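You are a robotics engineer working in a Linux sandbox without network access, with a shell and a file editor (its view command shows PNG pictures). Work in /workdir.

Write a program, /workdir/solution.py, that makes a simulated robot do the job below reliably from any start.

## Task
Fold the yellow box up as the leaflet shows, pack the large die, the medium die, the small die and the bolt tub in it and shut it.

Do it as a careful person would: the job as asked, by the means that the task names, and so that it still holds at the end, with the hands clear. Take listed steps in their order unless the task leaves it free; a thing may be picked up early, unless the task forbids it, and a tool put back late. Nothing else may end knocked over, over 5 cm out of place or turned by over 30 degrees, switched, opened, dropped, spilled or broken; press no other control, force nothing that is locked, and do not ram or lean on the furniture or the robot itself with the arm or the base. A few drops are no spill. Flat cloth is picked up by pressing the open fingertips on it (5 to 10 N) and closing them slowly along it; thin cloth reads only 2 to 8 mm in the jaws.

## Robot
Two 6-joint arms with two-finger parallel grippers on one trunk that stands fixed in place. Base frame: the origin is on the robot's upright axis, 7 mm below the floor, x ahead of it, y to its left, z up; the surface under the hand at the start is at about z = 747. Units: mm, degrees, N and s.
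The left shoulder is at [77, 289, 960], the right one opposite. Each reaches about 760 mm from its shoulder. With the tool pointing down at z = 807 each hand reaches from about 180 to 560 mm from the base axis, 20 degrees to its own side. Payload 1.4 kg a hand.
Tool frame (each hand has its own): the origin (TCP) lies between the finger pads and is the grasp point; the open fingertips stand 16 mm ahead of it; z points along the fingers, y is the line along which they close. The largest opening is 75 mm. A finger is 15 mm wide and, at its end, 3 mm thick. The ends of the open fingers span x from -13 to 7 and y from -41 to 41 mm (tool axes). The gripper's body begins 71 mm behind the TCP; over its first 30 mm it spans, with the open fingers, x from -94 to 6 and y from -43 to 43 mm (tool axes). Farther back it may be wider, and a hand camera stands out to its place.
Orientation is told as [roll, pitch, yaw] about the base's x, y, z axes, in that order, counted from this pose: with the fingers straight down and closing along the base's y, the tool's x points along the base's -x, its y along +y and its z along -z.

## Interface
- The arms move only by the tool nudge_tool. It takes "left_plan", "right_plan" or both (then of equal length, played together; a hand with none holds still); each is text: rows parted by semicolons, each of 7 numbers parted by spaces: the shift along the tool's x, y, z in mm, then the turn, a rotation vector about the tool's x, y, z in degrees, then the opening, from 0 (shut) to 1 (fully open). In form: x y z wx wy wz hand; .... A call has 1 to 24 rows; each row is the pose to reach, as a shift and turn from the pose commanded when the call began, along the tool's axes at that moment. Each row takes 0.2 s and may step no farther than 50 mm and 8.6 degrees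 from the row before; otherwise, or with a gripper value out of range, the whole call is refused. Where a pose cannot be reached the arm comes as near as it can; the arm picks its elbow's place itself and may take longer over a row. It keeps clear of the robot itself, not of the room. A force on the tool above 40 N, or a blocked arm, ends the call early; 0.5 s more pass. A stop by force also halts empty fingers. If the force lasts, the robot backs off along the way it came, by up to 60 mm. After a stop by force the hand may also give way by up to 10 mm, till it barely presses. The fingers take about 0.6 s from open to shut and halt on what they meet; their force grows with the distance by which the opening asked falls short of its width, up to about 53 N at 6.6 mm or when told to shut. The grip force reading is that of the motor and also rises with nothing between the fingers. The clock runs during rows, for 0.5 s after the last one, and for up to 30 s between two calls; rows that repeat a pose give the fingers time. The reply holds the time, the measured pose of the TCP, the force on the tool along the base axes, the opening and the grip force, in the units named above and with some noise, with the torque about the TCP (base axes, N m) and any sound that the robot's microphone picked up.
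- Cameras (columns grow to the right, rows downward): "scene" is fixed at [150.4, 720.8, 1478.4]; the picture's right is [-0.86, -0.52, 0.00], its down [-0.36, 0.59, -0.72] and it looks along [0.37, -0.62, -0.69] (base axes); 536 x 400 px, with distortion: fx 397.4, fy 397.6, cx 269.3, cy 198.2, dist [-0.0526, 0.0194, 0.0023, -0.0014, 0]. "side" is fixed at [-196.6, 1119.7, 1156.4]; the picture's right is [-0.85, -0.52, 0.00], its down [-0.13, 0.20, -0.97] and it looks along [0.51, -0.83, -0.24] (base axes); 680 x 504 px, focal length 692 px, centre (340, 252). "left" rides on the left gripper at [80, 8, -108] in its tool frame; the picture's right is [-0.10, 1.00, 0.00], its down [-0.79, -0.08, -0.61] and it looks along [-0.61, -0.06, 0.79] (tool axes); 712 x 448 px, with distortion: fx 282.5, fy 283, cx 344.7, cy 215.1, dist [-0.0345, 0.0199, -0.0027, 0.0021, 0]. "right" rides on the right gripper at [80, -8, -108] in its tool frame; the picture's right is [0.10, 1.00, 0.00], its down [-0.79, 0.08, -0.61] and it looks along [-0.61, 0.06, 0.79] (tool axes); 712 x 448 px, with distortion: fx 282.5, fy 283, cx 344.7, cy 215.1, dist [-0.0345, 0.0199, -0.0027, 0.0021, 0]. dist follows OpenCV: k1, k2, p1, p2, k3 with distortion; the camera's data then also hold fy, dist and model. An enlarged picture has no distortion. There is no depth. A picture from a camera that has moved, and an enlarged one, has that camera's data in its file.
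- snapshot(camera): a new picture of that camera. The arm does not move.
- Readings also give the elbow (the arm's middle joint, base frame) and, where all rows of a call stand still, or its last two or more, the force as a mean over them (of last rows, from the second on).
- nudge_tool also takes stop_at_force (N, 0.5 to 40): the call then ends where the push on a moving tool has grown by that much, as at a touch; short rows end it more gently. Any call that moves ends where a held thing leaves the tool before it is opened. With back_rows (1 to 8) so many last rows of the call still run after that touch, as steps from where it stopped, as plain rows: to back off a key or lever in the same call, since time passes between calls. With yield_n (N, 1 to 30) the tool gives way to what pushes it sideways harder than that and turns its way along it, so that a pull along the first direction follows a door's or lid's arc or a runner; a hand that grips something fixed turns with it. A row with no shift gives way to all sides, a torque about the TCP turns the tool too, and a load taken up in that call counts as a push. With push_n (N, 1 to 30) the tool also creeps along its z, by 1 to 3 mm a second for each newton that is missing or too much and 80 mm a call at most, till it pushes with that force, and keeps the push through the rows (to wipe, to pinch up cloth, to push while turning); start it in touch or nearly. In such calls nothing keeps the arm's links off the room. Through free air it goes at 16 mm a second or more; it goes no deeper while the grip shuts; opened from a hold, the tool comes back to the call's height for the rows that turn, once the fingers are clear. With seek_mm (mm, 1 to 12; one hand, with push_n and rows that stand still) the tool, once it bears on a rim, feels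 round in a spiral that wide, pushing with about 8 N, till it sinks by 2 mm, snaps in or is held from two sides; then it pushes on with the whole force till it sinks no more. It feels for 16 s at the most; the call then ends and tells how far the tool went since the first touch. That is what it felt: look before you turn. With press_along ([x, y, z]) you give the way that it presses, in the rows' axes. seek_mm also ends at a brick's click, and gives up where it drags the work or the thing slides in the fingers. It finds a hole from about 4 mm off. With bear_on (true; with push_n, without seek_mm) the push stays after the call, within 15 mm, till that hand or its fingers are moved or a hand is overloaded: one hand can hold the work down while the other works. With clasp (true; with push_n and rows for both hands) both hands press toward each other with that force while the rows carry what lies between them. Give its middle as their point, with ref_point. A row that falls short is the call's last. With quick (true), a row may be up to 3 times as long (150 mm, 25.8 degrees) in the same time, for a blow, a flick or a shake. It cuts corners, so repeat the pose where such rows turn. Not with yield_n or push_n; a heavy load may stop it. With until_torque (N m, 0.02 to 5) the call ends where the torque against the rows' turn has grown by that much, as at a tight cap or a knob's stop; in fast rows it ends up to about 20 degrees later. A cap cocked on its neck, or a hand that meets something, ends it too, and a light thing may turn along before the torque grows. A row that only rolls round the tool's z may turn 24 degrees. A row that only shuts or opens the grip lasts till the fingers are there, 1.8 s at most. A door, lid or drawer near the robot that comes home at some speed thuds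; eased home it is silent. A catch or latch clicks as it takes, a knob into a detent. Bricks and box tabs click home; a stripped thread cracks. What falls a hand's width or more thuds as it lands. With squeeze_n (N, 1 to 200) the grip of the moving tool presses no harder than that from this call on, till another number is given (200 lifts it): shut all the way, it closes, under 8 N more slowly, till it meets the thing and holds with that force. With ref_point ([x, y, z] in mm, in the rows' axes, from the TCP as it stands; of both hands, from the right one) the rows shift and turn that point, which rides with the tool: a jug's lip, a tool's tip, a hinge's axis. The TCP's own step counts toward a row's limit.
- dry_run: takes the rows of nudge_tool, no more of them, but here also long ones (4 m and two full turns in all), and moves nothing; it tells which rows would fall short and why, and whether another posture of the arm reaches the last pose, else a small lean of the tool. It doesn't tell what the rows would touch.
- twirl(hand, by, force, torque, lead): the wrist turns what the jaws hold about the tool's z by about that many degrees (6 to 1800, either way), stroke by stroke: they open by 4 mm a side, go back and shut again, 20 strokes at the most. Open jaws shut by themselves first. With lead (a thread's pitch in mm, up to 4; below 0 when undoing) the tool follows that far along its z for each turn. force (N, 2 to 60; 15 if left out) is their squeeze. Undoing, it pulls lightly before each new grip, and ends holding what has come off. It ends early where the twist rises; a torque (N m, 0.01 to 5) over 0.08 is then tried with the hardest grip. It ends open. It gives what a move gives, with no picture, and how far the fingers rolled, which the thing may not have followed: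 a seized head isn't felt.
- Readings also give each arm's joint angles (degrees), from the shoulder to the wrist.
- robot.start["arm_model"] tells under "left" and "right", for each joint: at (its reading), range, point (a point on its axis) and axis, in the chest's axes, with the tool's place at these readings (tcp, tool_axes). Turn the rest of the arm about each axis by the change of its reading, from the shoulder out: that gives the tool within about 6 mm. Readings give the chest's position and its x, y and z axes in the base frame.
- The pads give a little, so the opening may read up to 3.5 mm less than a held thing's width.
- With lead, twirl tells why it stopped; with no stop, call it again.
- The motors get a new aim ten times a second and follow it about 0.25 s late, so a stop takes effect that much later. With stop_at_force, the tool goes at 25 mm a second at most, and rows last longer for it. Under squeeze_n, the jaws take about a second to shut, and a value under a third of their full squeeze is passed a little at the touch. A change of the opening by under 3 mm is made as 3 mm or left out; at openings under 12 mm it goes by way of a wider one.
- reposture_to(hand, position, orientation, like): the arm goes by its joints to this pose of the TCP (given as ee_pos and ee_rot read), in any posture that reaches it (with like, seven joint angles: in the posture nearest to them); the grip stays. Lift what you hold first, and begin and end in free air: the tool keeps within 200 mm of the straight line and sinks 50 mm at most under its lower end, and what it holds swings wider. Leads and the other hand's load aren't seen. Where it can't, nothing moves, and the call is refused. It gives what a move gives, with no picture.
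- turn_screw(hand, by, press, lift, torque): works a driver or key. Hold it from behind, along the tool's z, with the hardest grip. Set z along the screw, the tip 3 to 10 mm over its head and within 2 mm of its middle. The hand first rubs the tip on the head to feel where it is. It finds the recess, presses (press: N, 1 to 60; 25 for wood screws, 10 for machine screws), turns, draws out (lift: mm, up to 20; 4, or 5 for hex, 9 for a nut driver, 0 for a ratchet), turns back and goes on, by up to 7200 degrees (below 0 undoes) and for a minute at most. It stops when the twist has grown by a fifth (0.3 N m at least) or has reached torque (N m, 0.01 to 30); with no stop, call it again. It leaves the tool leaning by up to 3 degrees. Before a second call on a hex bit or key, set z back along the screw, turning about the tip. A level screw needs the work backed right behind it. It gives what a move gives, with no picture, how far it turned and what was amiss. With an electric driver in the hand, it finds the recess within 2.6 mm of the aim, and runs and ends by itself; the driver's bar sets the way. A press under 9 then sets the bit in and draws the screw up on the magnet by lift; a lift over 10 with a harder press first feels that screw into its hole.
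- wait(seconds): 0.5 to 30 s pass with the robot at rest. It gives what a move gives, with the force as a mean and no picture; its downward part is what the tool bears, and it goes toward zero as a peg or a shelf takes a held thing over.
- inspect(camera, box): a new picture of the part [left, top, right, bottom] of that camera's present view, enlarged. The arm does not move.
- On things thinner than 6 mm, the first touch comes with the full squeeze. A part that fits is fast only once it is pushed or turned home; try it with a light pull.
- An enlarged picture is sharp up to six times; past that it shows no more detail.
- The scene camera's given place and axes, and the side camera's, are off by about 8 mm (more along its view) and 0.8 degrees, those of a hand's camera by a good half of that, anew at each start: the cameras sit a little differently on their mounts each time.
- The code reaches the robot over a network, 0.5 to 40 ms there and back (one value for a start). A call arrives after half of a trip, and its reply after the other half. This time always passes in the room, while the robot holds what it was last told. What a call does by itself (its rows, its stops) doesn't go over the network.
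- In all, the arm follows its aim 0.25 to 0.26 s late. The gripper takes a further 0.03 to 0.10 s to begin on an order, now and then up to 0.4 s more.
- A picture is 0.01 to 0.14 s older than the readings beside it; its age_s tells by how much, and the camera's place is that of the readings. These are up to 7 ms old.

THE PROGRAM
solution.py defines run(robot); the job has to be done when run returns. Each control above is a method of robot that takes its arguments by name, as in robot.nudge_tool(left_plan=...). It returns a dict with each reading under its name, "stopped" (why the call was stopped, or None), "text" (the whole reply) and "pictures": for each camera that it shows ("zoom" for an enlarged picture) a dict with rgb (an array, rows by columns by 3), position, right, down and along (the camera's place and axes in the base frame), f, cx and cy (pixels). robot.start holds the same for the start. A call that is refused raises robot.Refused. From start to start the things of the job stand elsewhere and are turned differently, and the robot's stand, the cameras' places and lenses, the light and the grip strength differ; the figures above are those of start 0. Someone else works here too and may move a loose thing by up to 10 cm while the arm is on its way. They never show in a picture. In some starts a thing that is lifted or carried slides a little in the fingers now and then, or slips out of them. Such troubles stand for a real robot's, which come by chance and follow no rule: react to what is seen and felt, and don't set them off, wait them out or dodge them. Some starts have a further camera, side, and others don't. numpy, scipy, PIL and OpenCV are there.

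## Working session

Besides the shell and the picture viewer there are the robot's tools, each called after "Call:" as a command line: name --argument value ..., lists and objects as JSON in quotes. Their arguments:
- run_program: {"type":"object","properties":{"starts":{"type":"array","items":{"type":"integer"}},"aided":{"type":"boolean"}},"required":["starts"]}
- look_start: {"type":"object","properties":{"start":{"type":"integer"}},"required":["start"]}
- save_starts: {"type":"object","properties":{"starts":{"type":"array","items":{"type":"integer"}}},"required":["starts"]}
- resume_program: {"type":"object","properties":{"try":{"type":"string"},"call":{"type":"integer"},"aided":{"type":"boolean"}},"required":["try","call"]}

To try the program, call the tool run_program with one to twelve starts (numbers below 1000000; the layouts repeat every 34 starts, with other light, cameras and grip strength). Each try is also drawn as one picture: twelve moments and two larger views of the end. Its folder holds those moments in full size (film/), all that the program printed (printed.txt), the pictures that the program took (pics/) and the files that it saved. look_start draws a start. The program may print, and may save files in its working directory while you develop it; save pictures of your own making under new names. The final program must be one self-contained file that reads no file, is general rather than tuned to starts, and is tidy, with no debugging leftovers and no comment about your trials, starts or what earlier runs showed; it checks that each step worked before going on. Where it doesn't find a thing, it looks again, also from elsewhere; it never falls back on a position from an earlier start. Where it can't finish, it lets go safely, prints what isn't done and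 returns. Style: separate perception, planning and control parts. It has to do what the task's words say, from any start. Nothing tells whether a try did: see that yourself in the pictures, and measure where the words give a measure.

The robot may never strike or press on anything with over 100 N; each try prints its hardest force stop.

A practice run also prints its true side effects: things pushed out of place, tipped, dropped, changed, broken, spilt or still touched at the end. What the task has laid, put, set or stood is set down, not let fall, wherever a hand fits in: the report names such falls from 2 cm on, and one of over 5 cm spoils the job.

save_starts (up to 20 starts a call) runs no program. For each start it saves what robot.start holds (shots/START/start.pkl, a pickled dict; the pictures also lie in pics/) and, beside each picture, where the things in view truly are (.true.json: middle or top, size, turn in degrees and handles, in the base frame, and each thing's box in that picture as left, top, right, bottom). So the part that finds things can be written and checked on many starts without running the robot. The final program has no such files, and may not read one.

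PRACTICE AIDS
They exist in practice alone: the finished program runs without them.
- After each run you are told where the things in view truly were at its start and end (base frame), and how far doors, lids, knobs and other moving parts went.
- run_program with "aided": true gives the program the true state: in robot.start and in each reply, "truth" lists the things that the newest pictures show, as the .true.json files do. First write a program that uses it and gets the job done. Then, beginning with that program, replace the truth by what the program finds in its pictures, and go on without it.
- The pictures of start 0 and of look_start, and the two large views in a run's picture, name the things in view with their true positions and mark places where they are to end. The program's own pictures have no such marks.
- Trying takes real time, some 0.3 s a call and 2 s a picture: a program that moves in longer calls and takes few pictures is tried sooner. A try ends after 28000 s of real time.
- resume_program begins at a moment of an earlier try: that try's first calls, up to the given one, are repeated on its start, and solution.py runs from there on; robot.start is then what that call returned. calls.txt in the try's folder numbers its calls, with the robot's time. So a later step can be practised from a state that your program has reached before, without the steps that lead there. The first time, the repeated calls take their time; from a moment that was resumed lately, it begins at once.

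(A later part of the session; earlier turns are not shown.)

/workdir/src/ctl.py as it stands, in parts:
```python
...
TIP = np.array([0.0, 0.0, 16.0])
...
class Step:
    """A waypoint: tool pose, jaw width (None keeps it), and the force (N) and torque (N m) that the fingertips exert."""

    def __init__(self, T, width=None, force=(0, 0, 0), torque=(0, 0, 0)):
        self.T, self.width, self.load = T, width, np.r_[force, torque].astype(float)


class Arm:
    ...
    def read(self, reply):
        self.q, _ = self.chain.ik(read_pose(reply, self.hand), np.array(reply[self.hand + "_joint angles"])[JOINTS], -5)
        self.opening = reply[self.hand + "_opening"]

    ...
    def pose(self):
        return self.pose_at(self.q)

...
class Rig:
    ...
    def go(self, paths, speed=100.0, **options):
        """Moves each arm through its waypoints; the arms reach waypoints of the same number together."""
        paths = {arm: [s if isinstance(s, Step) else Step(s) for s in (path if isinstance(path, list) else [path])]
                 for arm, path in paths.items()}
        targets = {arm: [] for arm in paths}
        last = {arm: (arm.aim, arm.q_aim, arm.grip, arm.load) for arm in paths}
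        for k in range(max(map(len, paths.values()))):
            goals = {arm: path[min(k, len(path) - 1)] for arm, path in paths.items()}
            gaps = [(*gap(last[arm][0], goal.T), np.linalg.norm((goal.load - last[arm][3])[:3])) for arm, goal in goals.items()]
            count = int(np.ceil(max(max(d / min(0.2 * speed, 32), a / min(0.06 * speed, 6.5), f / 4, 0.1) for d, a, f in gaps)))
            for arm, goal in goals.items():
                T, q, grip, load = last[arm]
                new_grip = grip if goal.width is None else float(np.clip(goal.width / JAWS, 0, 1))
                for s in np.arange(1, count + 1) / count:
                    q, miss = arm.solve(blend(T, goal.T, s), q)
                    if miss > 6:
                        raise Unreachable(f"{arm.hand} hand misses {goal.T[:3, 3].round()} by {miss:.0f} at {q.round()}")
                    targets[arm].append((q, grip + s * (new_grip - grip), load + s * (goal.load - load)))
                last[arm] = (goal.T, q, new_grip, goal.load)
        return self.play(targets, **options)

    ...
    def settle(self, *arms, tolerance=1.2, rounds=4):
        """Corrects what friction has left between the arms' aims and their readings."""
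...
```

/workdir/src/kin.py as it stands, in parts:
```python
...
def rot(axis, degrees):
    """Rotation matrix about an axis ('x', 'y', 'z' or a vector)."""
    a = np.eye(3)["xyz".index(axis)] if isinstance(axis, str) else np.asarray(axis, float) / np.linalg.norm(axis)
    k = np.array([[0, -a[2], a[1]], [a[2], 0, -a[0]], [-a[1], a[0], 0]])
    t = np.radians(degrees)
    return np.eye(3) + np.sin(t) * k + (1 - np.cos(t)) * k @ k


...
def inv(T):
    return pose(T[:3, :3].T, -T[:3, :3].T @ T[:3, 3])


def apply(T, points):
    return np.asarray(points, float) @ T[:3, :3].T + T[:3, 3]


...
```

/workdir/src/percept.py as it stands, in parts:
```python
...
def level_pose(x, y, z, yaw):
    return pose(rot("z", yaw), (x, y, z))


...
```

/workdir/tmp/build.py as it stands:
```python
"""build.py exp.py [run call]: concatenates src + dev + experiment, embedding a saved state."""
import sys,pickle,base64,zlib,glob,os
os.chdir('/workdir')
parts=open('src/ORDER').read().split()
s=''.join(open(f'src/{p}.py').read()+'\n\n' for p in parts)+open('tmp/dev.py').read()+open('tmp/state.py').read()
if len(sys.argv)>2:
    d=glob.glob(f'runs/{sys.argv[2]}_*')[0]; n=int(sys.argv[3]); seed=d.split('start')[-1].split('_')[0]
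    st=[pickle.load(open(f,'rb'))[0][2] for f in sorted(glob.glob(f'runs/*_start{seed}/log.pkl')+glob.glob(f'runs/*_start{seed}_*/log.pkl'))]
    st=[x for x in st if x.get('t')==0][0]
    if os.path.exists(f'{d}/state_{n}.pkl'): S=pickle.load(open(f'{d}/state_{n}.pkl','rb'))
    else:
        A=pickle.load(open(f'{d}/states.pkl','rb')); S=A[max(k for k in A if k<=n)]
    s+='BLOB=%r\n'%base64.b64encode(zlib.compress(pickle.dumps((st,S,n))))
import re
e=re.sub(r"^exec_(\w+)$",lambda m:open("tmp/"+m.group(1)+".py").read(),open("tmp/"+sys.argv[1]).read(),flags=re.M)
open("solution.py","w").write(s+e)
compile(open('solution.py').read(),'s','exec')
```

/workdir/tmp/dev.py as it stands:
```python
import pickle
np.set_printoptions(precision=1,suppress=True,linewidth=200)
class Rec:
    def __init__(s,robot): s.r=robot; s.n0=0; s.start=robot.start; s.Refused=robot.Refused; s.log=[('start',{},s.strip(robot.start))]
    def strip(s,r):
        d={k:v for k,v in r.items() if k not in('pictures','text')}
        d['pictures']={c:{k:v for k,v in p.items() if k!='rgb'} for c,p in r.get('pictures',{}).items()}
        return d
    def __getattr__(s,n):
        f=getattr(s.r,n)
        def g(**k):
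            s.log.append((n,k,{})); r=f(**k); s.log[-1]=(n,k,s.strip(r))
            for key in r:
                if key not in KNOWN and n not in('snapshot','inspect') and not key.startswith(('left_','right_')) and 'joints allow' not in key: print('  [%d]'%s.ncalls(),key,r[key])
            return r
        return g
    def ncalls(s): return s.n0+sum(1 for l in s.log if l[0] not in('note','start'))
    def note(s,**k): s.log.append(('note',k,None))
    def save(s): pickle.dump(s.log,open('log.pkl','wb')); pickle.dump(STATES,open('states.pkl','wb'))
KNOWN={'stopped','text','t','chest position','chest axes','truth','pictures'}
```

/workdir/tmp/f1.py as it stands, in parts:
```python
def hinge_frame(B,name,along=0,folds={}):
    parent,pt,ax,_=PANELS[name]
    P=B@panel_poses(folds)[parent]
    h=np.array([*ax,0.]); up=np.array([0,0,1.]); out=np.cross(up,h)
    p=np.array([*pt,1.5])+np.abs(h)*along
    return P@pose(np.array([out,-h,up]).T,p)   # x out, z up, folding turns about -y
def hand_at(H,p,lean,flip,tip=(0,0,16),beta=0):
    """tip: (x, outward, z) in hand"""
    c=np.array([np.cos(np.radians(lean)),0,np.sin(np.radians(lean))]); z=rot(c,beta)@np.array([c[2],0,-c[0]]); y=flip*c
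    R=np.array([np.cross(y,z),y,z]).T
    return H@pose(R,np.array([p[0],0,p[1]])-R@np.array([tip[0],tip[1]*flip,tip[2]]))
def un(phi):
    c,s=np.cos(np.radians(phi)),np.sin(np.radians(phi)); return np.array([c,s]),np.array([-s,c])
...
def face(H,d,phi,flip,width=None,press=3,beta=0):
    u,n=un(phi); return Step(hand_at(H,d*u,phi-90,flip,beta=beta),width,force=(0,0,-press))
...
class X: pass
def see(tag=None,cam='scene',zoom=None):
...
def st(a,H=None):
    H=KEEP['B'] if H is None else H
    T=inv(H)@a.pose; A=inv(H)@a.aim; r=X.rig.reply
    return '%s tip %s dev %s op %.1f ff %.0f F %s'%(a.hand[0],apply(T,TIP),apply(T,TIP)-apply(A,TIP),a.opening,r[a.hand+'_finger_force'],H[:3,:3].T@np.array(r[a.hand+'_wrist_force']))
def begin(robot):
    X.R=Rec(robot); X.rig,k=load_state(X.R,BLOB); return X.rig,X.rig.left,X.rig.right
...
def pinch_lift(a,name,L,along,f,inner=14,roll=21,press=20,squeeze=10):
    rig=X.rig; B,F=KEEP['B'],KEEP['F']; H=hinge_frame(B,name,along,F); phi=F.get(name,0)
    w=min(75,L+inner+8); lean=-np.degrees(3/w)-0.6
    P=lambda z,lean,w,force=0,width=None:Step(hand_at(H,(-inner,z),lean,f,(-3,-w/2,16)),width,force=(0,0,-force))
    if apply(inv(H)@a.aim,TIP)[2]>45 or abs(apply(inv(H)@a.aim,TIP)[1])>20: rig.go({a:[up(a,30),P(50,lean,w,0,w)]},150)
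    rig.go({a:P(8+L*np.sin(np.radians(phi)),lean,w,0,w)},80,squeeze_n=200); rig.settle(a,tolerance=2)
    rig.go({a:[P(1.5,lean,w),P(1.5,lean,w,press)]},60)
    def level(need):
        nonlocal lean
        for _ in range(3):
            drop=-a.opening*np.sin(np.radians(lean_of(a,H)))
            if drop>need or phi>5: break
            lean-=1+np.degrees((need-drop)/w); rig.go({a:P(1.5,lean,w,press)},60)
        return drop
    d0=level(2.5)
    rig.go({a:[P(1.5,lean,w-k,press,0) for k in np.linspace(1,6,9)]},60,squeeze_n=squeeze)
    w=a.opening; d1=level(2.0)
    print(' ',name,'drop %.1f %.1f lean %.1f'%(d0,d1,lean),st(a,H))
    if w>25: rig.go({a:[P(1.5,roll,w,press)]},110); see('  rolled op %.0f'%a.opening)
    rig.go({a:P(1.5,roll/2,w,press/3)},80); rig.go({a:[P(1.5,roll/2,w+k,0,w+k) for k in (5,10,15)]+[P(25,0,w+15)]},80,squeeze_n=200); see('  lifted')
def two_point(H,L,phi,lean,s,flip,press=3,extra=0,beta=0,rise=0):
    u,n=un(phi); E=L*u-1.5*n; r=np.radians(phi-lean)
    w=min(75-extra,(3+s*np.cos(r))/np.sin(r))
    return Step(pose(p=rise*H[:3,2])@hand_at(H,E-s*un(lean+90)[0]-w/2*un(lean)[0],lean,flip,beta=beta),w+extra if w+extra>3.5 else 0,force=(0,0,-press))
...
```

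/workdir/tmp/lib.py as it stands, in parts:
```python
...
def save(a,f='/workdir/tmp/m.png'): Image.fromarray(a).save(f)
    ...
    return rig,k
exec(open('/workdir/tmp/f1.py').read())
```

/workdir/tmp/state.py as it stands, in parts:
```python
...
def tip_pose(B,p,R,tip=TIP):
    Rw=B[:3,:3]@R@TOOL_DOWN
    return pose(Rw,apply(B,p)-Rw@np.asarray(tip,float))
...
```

Call:
resume_program --try "022_start10" --call 31 --aided true

```text
start 10: the program crashed; ended at 93 s after 38 calls; force stops 1, the hardest at 41 N; side effects: die box left side is still touched; picture: runs/038_start10/film.png
truly, at the start (base frame, mm): yellow box middle [433.0, 79.0, 733.0], turned 8.0 degrees; large die middle [606.0, -165.0, 748.0], turned -45.0 degrees; yellow box inside top [433.0, 81.0, 734.0], turned 8.0 degrees; medium die middle [403.0, -212.0, 746.0], turned 47.0 degrees; small die middle [490.0, -215.0, 745.0], turned 85.0 degrees; bolt tub middle [366.0, -135.0, 747.0], turned 47.0 degrees; yellow box left side middle [324.0, 64.0, 733.0], turned to 0.0 degrees (shut 90.0, open 0.0); yellow box left front ear middle [337.0, -32.0, 733.0], turned to -0.0 degrees (shut 90.0, open 0.0); yellow box left back ear middle [311.0, 159.0, 733.0], turned to 0.0 degrees (shut 90.0, open 0.0); yellow box front wall middle [446.0, -15.0, 733.0], turned to -0.0 degrees (shut 90.0, open 0.0); yellow box wall top middle [450.0, -43.0, 733.0], turned to -0.0 degrees (shut 90.0, open 0.0); yellow box back wall middle [420.0, 174.0, 733.0], turned to -0.0 degrees (shut 90.0, open 0.0); yellow box inner wall middle [454.0, -69.0, 733.0], turned to 0.0 degrees (shut 90.0, open 0.0); yellow box left lid wing middle [309.0, 253.0, 733.0], turned to 0.0 degrees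 (shut 90.0, open 0.0); yellow box lid middle [408.0, 264.0, 733.0], turned to -0.0 degrees (shut 90.0, open 0.0); yellow box right side middle [543.0, 94.0, 733.0], turned to 0.0 degrees (shut 90.0, open 0.0)
truly, at the end (base frame, mm): yellow box middle [427.0, 97.0, 733.0], turned 4.0 degrees; large die middle [606.0, -165.0, 748.0], turned -45.0 degrees; yellow box inside top [427.0, 99.0, 734.0], turned 4.0 degrees; medium die middle [403.0, -212.0, 746.0], turned 47.0 degrees; small die middle [490.0, -215.0, 745.0], turned 85.0 degrees; bolt tub middle [366.0, -135.0, 747.0], turned 47.0 degrees; yellow box left side middle [320.0, 89.0, 746.0], turned to 33.5 degrees (shut 90.0, open 0.0); yellow box left back ear middle [313.0, 184.0, 746.0], turned to 0.0 degrees (shut 90.0, open 0.0); yellow box left front ear middle [328.0, -8.0, 746.0], turned to 0.0 degrees (shut 90.0, open 0.0); yellow box back wall middle [419.0, 193.0, 733.0], turned to -0.0 degrees (shut 90.0, open 0.0); yellow box left lid wing middle [312.0, 278.0, 733.0], turned to 0.0 degrees (shut 90.0, open 0.0); yellow box front wall middle [434.0, 2.0, 733.0], turned to 0.0 degrees (shut 90.0, open 0.0); yellow box wall top middle [436.0, -26.0, 733.0], turned to -0.0 degrees (shut 90.0, open 0.0); yellow box lid middle [412.0, 283.0, 733.0], turned to 0.0 degrees (shut 90.0, open 0.0); yellow box inner wall middle [439.0, -53.0, 733.0], turned to -0.0 degrees (shut 90.0, open 0.0); yellow box right side middle [537.0, 106.0, 733.0], turned to 0.1 degrees (shut 90.0, open 0.0)
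truly, parts that move: yellow box left side turns from 90 (shut) to 0 (open) degrees: 0 at the start, 0 to 87.1 on the way, 33.5 at the end; yellow box left front ear turns from 90 (shut) to 0 (open) degrees: -0 at the start, -0 to -0 on the way, 0 at the end; yellow box left back ear turns from 90 (shut) to 0 (open) degrees: 0 at the start, 0 to 0 on the way, 0 at the end; yellow box front wall turns from 90 (shut) to 0 (open) degrees: -0 at the start, -0 to 0.2 on the way, 0 at the end; yellow box wall top turns from 90 (shut) to 0 (open) degrees: -0 at the start, -0 to -0 on the way, -0 at the end; yellow box back wall turns from 90 (shut) to 0 (open) degrees: -0 at the start, -0 to 0.1 on the way, -0 at the end; yellow box inner wall turns from 90 (shut) to 0 (open) degrees: 0 at the start, 0 to 0 on the way, -0 at the end; yellow box left lid wing turns from 90 (shut) to 0 (open) degrees: 0 at the start, 0 to 0 on the way, 0 at the end
start #32 box 425 74 yaw 7.2 tilt 0 
  near_side drop 3.7 2.6 lean -3.0 l tip [21.5 -1.4 -0.8] dev [ 3.5  1.6 -0.6] op 59.9 ff 6 F [ 3.4 -0.9 23.5]
  rolled op 30 #40 box 426 74 yaw 7.4 tilt 0 ns=6
  lifted #43 box 426 75 yaw 7.3 tilt 0 ns=6
  near_side drop 2.9 2.5 lean -3.0 l tip [21.5 -4.8 -0.7] dev [ 3.4 -1.8 -0.5] op 59.2 ff 6 F [ 2.4  0.4 22. ]
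  rolled op 47 #52 box 427 75 yaw 7.6 tilt 0 ns=41
  lifted #55 box 428 75 yaw 7.7 tilt 0 ns=18
  gripped s=12 l tip [-5.  -3.3 39.2] dev [-5.  -3.3  3.2] op 2.2 ff 28 F [ 2.3 -0.6  4.5] #60 box 435 77 yaw 8.1 tilt 0 ns=87
carried #62 box 406 91 yaw 4.1 tilt 0 ns=85
  let go #64 box 415 94 yaw 3.2 tilt 0 ns=35
  [69] stops so far 1, the hardest at 41 N
  [69] stopped in row 3 (left hand) the force on the tool passed its limit at 41 N (the readings are from after the stop); the commanded pose is now the measured one
Traceback (most recent call last):
  File "solution.py", line 773, in run
    H,s=grip_panel(L,'near_side',LS,10,f,22,lean=-25,beta=45)
        ~~~~~~~~~~^^^^^^^^^^^^^^^^^^^^^^^^^^^^^^^^^^^^^^^^^^^
  File "solution.py", line 746, in grip_panel
    rig.go({a:P(phi,extra=14,press=1)},50)
    ~~~~~~^^^^^^^^^^^^^^^^^^^^^^^^^^^^^^^^
  File "solution.py", line 516, in go
    return self.play(targets, **options)
           ~~~~~~~~~^^^^^^^^^^^^^^^^^^^^
  File "solution.py", line 519, in play
    return self.send({arm: [(arm.command(q, load), grip) for q, grip, load in steps] for arm, steps in targets.items()}, **options)
           ~~~~~~~~~^^^^^^^^^^^^^^^^^^^^^^^^^^^^^^^^^^^^^^^^^^^^^^^^^^^^^^^^^^^^^^^^^^^^^^^^^^^^^^^^^^^^^^^^^^^^^^^^^^^^^^^^^^^^^^^
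  File "solution.py", line 622, in _send2
    r=_send(self,*a,**k)
  File "solution.py", line 493, in send
    raise Unreachable(stopped + str(short))
<run_path>.Unreachable: stopped in row 3 (left hand): the force on the tool passed its limit at 41 N (the readings are from after the stop); the commanded pose is now the measured one[]
```

```bash
cd /workdir; python3 - <<'E'
s=open('src/ctl.py').read()
s=s.replace('''    def __init__(self, T, width=None, force=(0, 0, 0), torque=(0, 0, 0)):
        self.T, self.width, self.load = T, width, np.r_[force, torque].astype(float)''','''    def __init__(self, T, width=None, force=(0, 0, 0), torque=(0, 0, 0), speed=None):
        self.T, self.width, self.load, self.speed = T, width, np.r_[force, torque].astype(float), speed''')
s=s.replace('''            count = int(np.ceil(max(max(d / min(0.2 * speed, 32), a / min(0.06 * speed, 6.5), f / 4, 0.1) for d, a, f in gaps)))''','''            pace = min(goal.speed or speed for goal in goals.values())
            count = int(np.ceil(max(max(d / min(0.2 * pace, 32), a / min(0.06 * pace, 6.5), f / 4, 0.1) for d, a, f in gaps)))''')
open('src/ctl.py','w').write(s)
s=open('tmp/f1.py').read()
s=s.replace("(-3,-w/2,16)","(0,-w/2,16)").replace("rig.go({a:[P(1.5,lean,w),P(1.5,lean,w,press)]},60)","rig.go({a:[P(1.5,lean,w),P(1.5,lean,w,press)]},25)")
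s=s[:s.index('def two_point(H,L,phi,lean,s,flip,press=3,extra=0,beta=0')]+'''
def two_point(H,L,phi,lean,s,flip,press=3,extra=0,beta=0,rise=0,speed=None):
    u,n=un(phi); E=L*u-1.5*n; r=np.radians(phi-lean)
    w=min(75-extra,(3+s*np.cos(r))/np.sin(r)); s-=6*abs(np.sin(np.radians(beta)))
    return Step(pose(p=rise*H[:3,2])@hand_at(H,E-s*un(lean+90)[0]-w/2*un(lean)[0],lean,flip,beta=beta),w+extra if w+extra>3.5 else 0,force=(0,0,-press),speed=speed)
class Hold:
    def __init__(s,a,H,L,f,beta,phi):
        T=inv(H)@a.pose; p=apply(T,TIP); s.a,s.L,s.f,s.beta,s.phi=a,L,f,beta,phi
        s.d=p[2]/np.sin(np.radians(phi)); s.H=H@pose(p=(p[0]-s.d*np.cos(np.radians(phi)),p[1],0))
        s.s=L-s.d+6*abs(np.sin(np.radians(beta)))
    def at(s,phi,press=3,rise=0):
        q=face(s.H,s.d,phi,s.f,press=press,beta=s.beta); q.T=pose(p=(0,0,rise))@q.T; return q
    def turn(s,phi,speed=100,press=3):
        X.rig.go({s.a:[s.at(p,press) for p in np.linspace(s.phi,phi,int(abs(phi-s.phi)/12)+2)[1:]]},speed,squeeze_n=200); s.phi=phi
    def carry(s,H):
        A=s.at(s.phi,0,8); s.H=H
        X.rig.go({s.a:[A,s.at(s.phi,0,8)]},70,squeeze_n=200); X.rig.settle(s.a,tolerance=3); q=s.at(s.phi,1); q.speed=30; X.rig.go({s.a:q})
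    def let_go(s,rest):
        lean=s.phi-90; rest=min(rest,s.phi-1)
        P=lambda p,**k:two_point(s.H,s.L,p,lean,s.s,s.f,beta=s.beta,press=0,**k)
        X.rig.go({s.a:[P(p,rise=(s.phi-p)/8,extra=10) for p in np.linspace(s.phi,rest,4)[1:]]+[P(rest,extra=20,rise=(s.phi-rest)/8),P(rest,extra=20,rise=s.s+12)]},80); see('  let go')
def grip_panel(a,name,L,along,f,s,lean=0,beta=0):
    rig=X.rig; B,F=KEEP['B'],KEEP['F']; H=hinge_frame(B,name,along,F); phi=F[name]
    s=min(s,(L*np.sin(np.radians(phi))-2.5)/np.cos(np.radians(lean)))
    P=lambda p,**k:two_point(H,L,p,lean,s,f,beta=beta,**k)
    rig.go({a:P(phi,extra=16,press=0,rise=s+8)},120,squeeze_n=200); rig.settle(a,tolerance=2)
    rig.go({a:[P(phi,extra=14,press=0,rise=6),P(phi,extra=14,press=1,speed=20)]},50)
    path=[P(phi,extra=9),P(phi,extra=4),P(phi)]+[P(p) for p in phi+(90+lean-phi)*np.linspace(0,1,int((90+lean-phi)/4)+2)[1:]**1.4]+[P(90+lean)]*2
    widths=[q.width for q in path]
    for q,w in zip(path[3:],widths[2:]): q.width=w
    rig.go({a:path},60,squeeze_n=28)
    h=Hold(a,H,L,f,beta,90+lean); see('  gripped s=%.0f/%.0f '%(s,h.s)+st(a,H)); return h
def raise_panel(a,name,L,along,f,inner=14,need=13):
    for k in range(5):
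        phi=KEEP['F'].get(name,0)
        if L*np.sin(np.radians(phi))>need: return
        pinch_lift(a,name,L,along,f,inner,roll=26 if phi<4 else 30)
    raise RuntimeError('no lift')
'''
open('tmp/f1.py','w').write(s)
E
cat > tmp/e7.py <<'E'
exec_f1
def run(robot):
    rig,L,Rr=begin(robot)
    try:
        B,F=see('start')
        rig.go({Rr:tip_pose(B,(-100,-380,170),np.eye(3))},200)
        f=-1; LS=48.2
        raise_panel(L,'near_side',LS,0,f)
        h=grip_panel(L,'near_side',LS,0,f,14)
        h.carry(hinge_frame(level_pose(385,95,B[2,3],5),'near_side')); see('carried')
        h.let_go(46)
        h=grip_panel(L,'near_side',LS,10,f,24,lean=-25,beta=45)
        h.turn(140); see('over'); h.turn(80); h.let_go(78)
        f=1
        raise_panel(L,'far_side',LS,10,f)
        h=grip_panel(L,'far_side',LS,10,f,14); h.let_go(46)
        h=grip_panel(L,'far_side',LS,10,f,22)
        h.turn(140); see('over'); h.turn(90); h.let_go(78)
        rig.go({L:tip_pose(KEEP['B'],(-20,0,130),rot('z',-60))},120); see('end','left')
    finally: X.R.save()
E
python3 tmp/build.py e7.py 022 31
```

```text
(no output)
```

Call:
resume_program --try "022_start10" --call 31 --aided true

```text
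start 10: the program ran to its end; ended at 198 s after 113 calls; force stops 0; side effects: none; picture: runs/039_start10/film.png
truly, at the start (base frame, mm): yellow box middle [433.0, 79.0, 733.0], turned 8.0 degrees; large die middle [606.0, -165.0, 748.0], turned -45.0 degrees; yellow box inside top [433.0, 81.0, 734.0], turned 8.0 degrees; medium die middle [403.0, -212.0, 746.0], turned 47.0 degrees; small die middle [490.0, -215.0, 745.0], turned 85.0 degrees; bolt tub middle [366.0, -135.0, 747.0], turned 47.0 degrees; yellow box left side middle [324.0, 64.0, 733.0], turned to 0.0 degrees (shut 90.0, open 0.0); yellow box left front ear middle [337.0, -32.0, 733.0], turned to -0.0 degrees (shut 90.0, open 0.0); yellow box left back ear middle [311.0, 159.0, 733.0], turned to 0.0 degrees (shut 90.0, open 0.0); yellow box front wall middle [446.0, -15.0, 733.0], turned to -0.0 degrees (shut 90.0, open 0.0); yellow box wall top middle [450.0, -43.0, 733.0], turned to -0.0 degrees (shut 90.0, open 0.0); yellow box back wall middle [420.0, 174.0, 733.0], turned to -0.0 degrees (shut 90.0, open 0.0); yellow box inner wall middle [454.0, -69.0, 733.0], turned to 0.0 degrees (shut 90.0, open 0.0); yellow box left lid wing middle [309.0, 253.0, 733.0], turned to 0.0 degrees (shut 90.0, open 0.0); yellow box lid middle [408.0, 264.0, 733.0], turned to -0.0 degrees (shut 90.0, open 0.0); yellow box right side middle [543.0, 94.0, 733.0], turned to 0.0 degrees (shut 90.0, open 0.0)
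truly, at the end (base frame, mm): yellow box middle [339.0, 103.0, 733.0], turned 6.0 degrees; large die middle [606.0, -165.0, 748.0], turned -45.0 degrees; yellow box inside top [339.0, 105.0, 734.0], turned 6.0 degrees; medium die middle [403.0, -212.0, 746.0], turned 47.0 degrees; small die middle [490.0, -215.0, 745.0], turned 85.0 degrees; bolt tub middle [366.0, -135.0, 747.0], turned 47.0 degrees; yellow box left side middle [245.0, 93.0, 755.0], turned to 69.7 degrees (shut 90.0, open 0.0); yellow box right side middle [436.0, 113.0, 754.0], turned to 63.2 degrees (shut 90.0, open 0.0); yellow box left back ear middle [234.0, 187.0, 755.0], turned to -1.1 degrees (shut 90.0, open 0.0); yellow box left front ear middle [255.0, -4.0, 755.0], turned to -1.0 degrees (shut 90.0, open 0.0); yellow box front wall middle [349.0, 8.0, 733.0], turned to 0.2 degrees (shut 90.0, open 0.0); yellow box back wall middle [329.0, 198.0, 733.0], turned to -0.0 degrees (shut 90.0, open 0.0); yellow box wall top middle [352.0, -20.0, 733.0], turned to -0.0 degrees (shut 90.0, open 0.0); yellow box right back ear middle [425.0, 208.0, 754.0], turned to 0.4 degrees (shut 90.0, open 0.0); yellow box right front ear middle [446.0, 17.0, 754.0], turned to 0.3 degrees (shut 90.0, open 0.0); yellow box inner wall middle [355.0, -46.0, 733.0], turned to -0.0 degrees (shut 90.0, open 0.0)
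truly, parts that move: yellow box left side turns from 90 (shut) to 0 (open) degrees: 0 at the start, 0 to 139 on the way, 69.7 at the end; yellow box left front ear turns from 90 (shut) to 0 (open) degrees: -0 at the start, -2.9 to -0 on the way, -1 at the end; yellow box left back ear turns from 90 (shut) to 0 (open) degrees: 0 at the start, -2.9 to 0 on the way, -1.1 at the end; yellow box front wall turns from 90 (shut) to 0 (open) degrees: -0 at the start, -0 to 0.4 on the way, 0.2 at the end; yellow box wall top turns from 90 (shut) to 0 (open) degrees: -0 at the start, -0 to -0 on the way, -0 at the end; yellow box back wall turns from 90 (shut) to 0 (open) degrees: -0 at the start, -0.6 to 0.4 on the way, -0 at the end; yellow box inner wall turns from 90 (shut) to 0 (open) degrees: 0 at the start, 0 to 0 on the way, -0 at the end; yellow box left lid wing turns from 90 (shut) to 0 (open) degrees: 0 at the start, 0 to 0.1 on the way, 0.1 at the end
start #32 box 425 74 yaw 7.2 tilt 0 
  near_side drop 2.9 2.5 lean -3.0 l tip [21.4 -0.6 -0.7] dev [ 3.3 -0.6 -0.5] op 59.9 ff 6 F [ 3.7 -0.2 23.9]
  rolled op 52 #41 box 425 74 yaw 7.2 tilt 0 ns=34
  lifted #44 box 428 75 yaw 7.8 tilt 0 ns=12
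  near_side drop 3.3 2.3 lean -3.0 l tip [21.3 -4.2 -0.8] dev [ 3.2 -4.2 -0.6] op 55.1 ff 13 F [ 5.4 -1.  23.6]
  rolled op 44 #50 box 430 76 yaw 7.9 tilt 0 ns=46
  lifted #53 box 430 76 yaw 7.9 tilt 0 ns=21
  [60] stopped in row 21 (left hand) the held thing left the tool; the commanded pose is now the measured one
  [61] stopped in row 1 (left hand) the held thing left the tool; the commanded pose is now the measured one
  gripped s=14/12 l tip [-12.3  -2.   36.6] dev [-12.3  -2.    2.4] op 2.2 ff 28 F [ 0.9 -1.2  5.9] #63 box 447 76 yaw 8.3 tilt 0 ns=86
carried #68 box 388 96 yaw 5.7 tilt 0 ns=90
  let go #70 box 397 97 yaw 6.8 tilt 0 ns=39
  gripped s=24/28 l tip [18.3 -3.9 22. ] dev [ 6.3 -3.9 -3.8] op 2.2 ff 29 F [1.9 0.2 0.5] #77 box 388 96 yaw 6.3 tilt 0 ns=66
over #79 box 394 101 yaw 7.6 tilt 0 nfe=-3 nbe=-3 ns=139
  let go #82 box 391 102 yaw 9.2 tilt 0 ns=71
  far_side drop 3.0 2.3 lean -3.0 l tip [17.5  0.8 -1.7] dev [-0.6  0.8 -1.5] op 59.9 ff 7 F [ 4.3 -2.  19.5]
  rolled op 40 #92 box 390 101 yaw 9.4 tilt 0 ns=71 fs=2
  lifted #95 box 390 101 yaw 9.4 tilt 0 ns=71 fs=2
  far_side drop 3.8 2.1 lean -3.0 l tip [18.4 -2.4 -1.5] dev [ 0.4 -2.4 -1.3] op 56.2 ff 13 F [ 4.5 -2.1 19.6]
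  rolled op 13 #104 box 385 101 yaw 8.9 tilt 0 ns=70 fs=11
  lifted #107 box 383 101 yaw 8.7 tilt 0 ns=70 fs=9
  far_side drop 4.4 2.3 lean -3.0 l tip [18.2  0.1 -1.6] dev [ 0.1  0.1 -1.4] op 56.6 ff 10 F [ 5.5 -4.2 19.5]
  rolled op 48 #116 box 382 101 yaw 8.5 tilt 0 ns=70 fs=44
  lifted #119 box 379 100 yaw 8.3 tilt 0 ns=70 fs=19
  gripped s=13/14 l tip [-4.   1.  34.6] dev [-4.   1.  -0.6] op 2.2 ff 28 F [ 6.7 -3.7  3.8] #127 box 374 99 yaw 8.3 tilt 0 ns=70 fs=88
  let go #129 box 352 98 yaw 6.5 tilt 0 ns=70 fs=41
  gripped s=22/38 l tip [-10.3   6.3  10.6] dev [-10.3   6.3 -15.6] op 2.2 ff 29 F [ 6.5 -3.6 -1.3] #137 box 342 98 yaw 6.5 tilt 2 ns=70 fs=84
over #139 box 324 98 yaw 3.2 tilt 0 ns=70 fs=118
  let go #142 box 331 99 yaw 5.7 tilt 0 ns=70 fs=63
end #144 box 331 99 yaw 5.7 tilt 0 ns=70 fs=63
```

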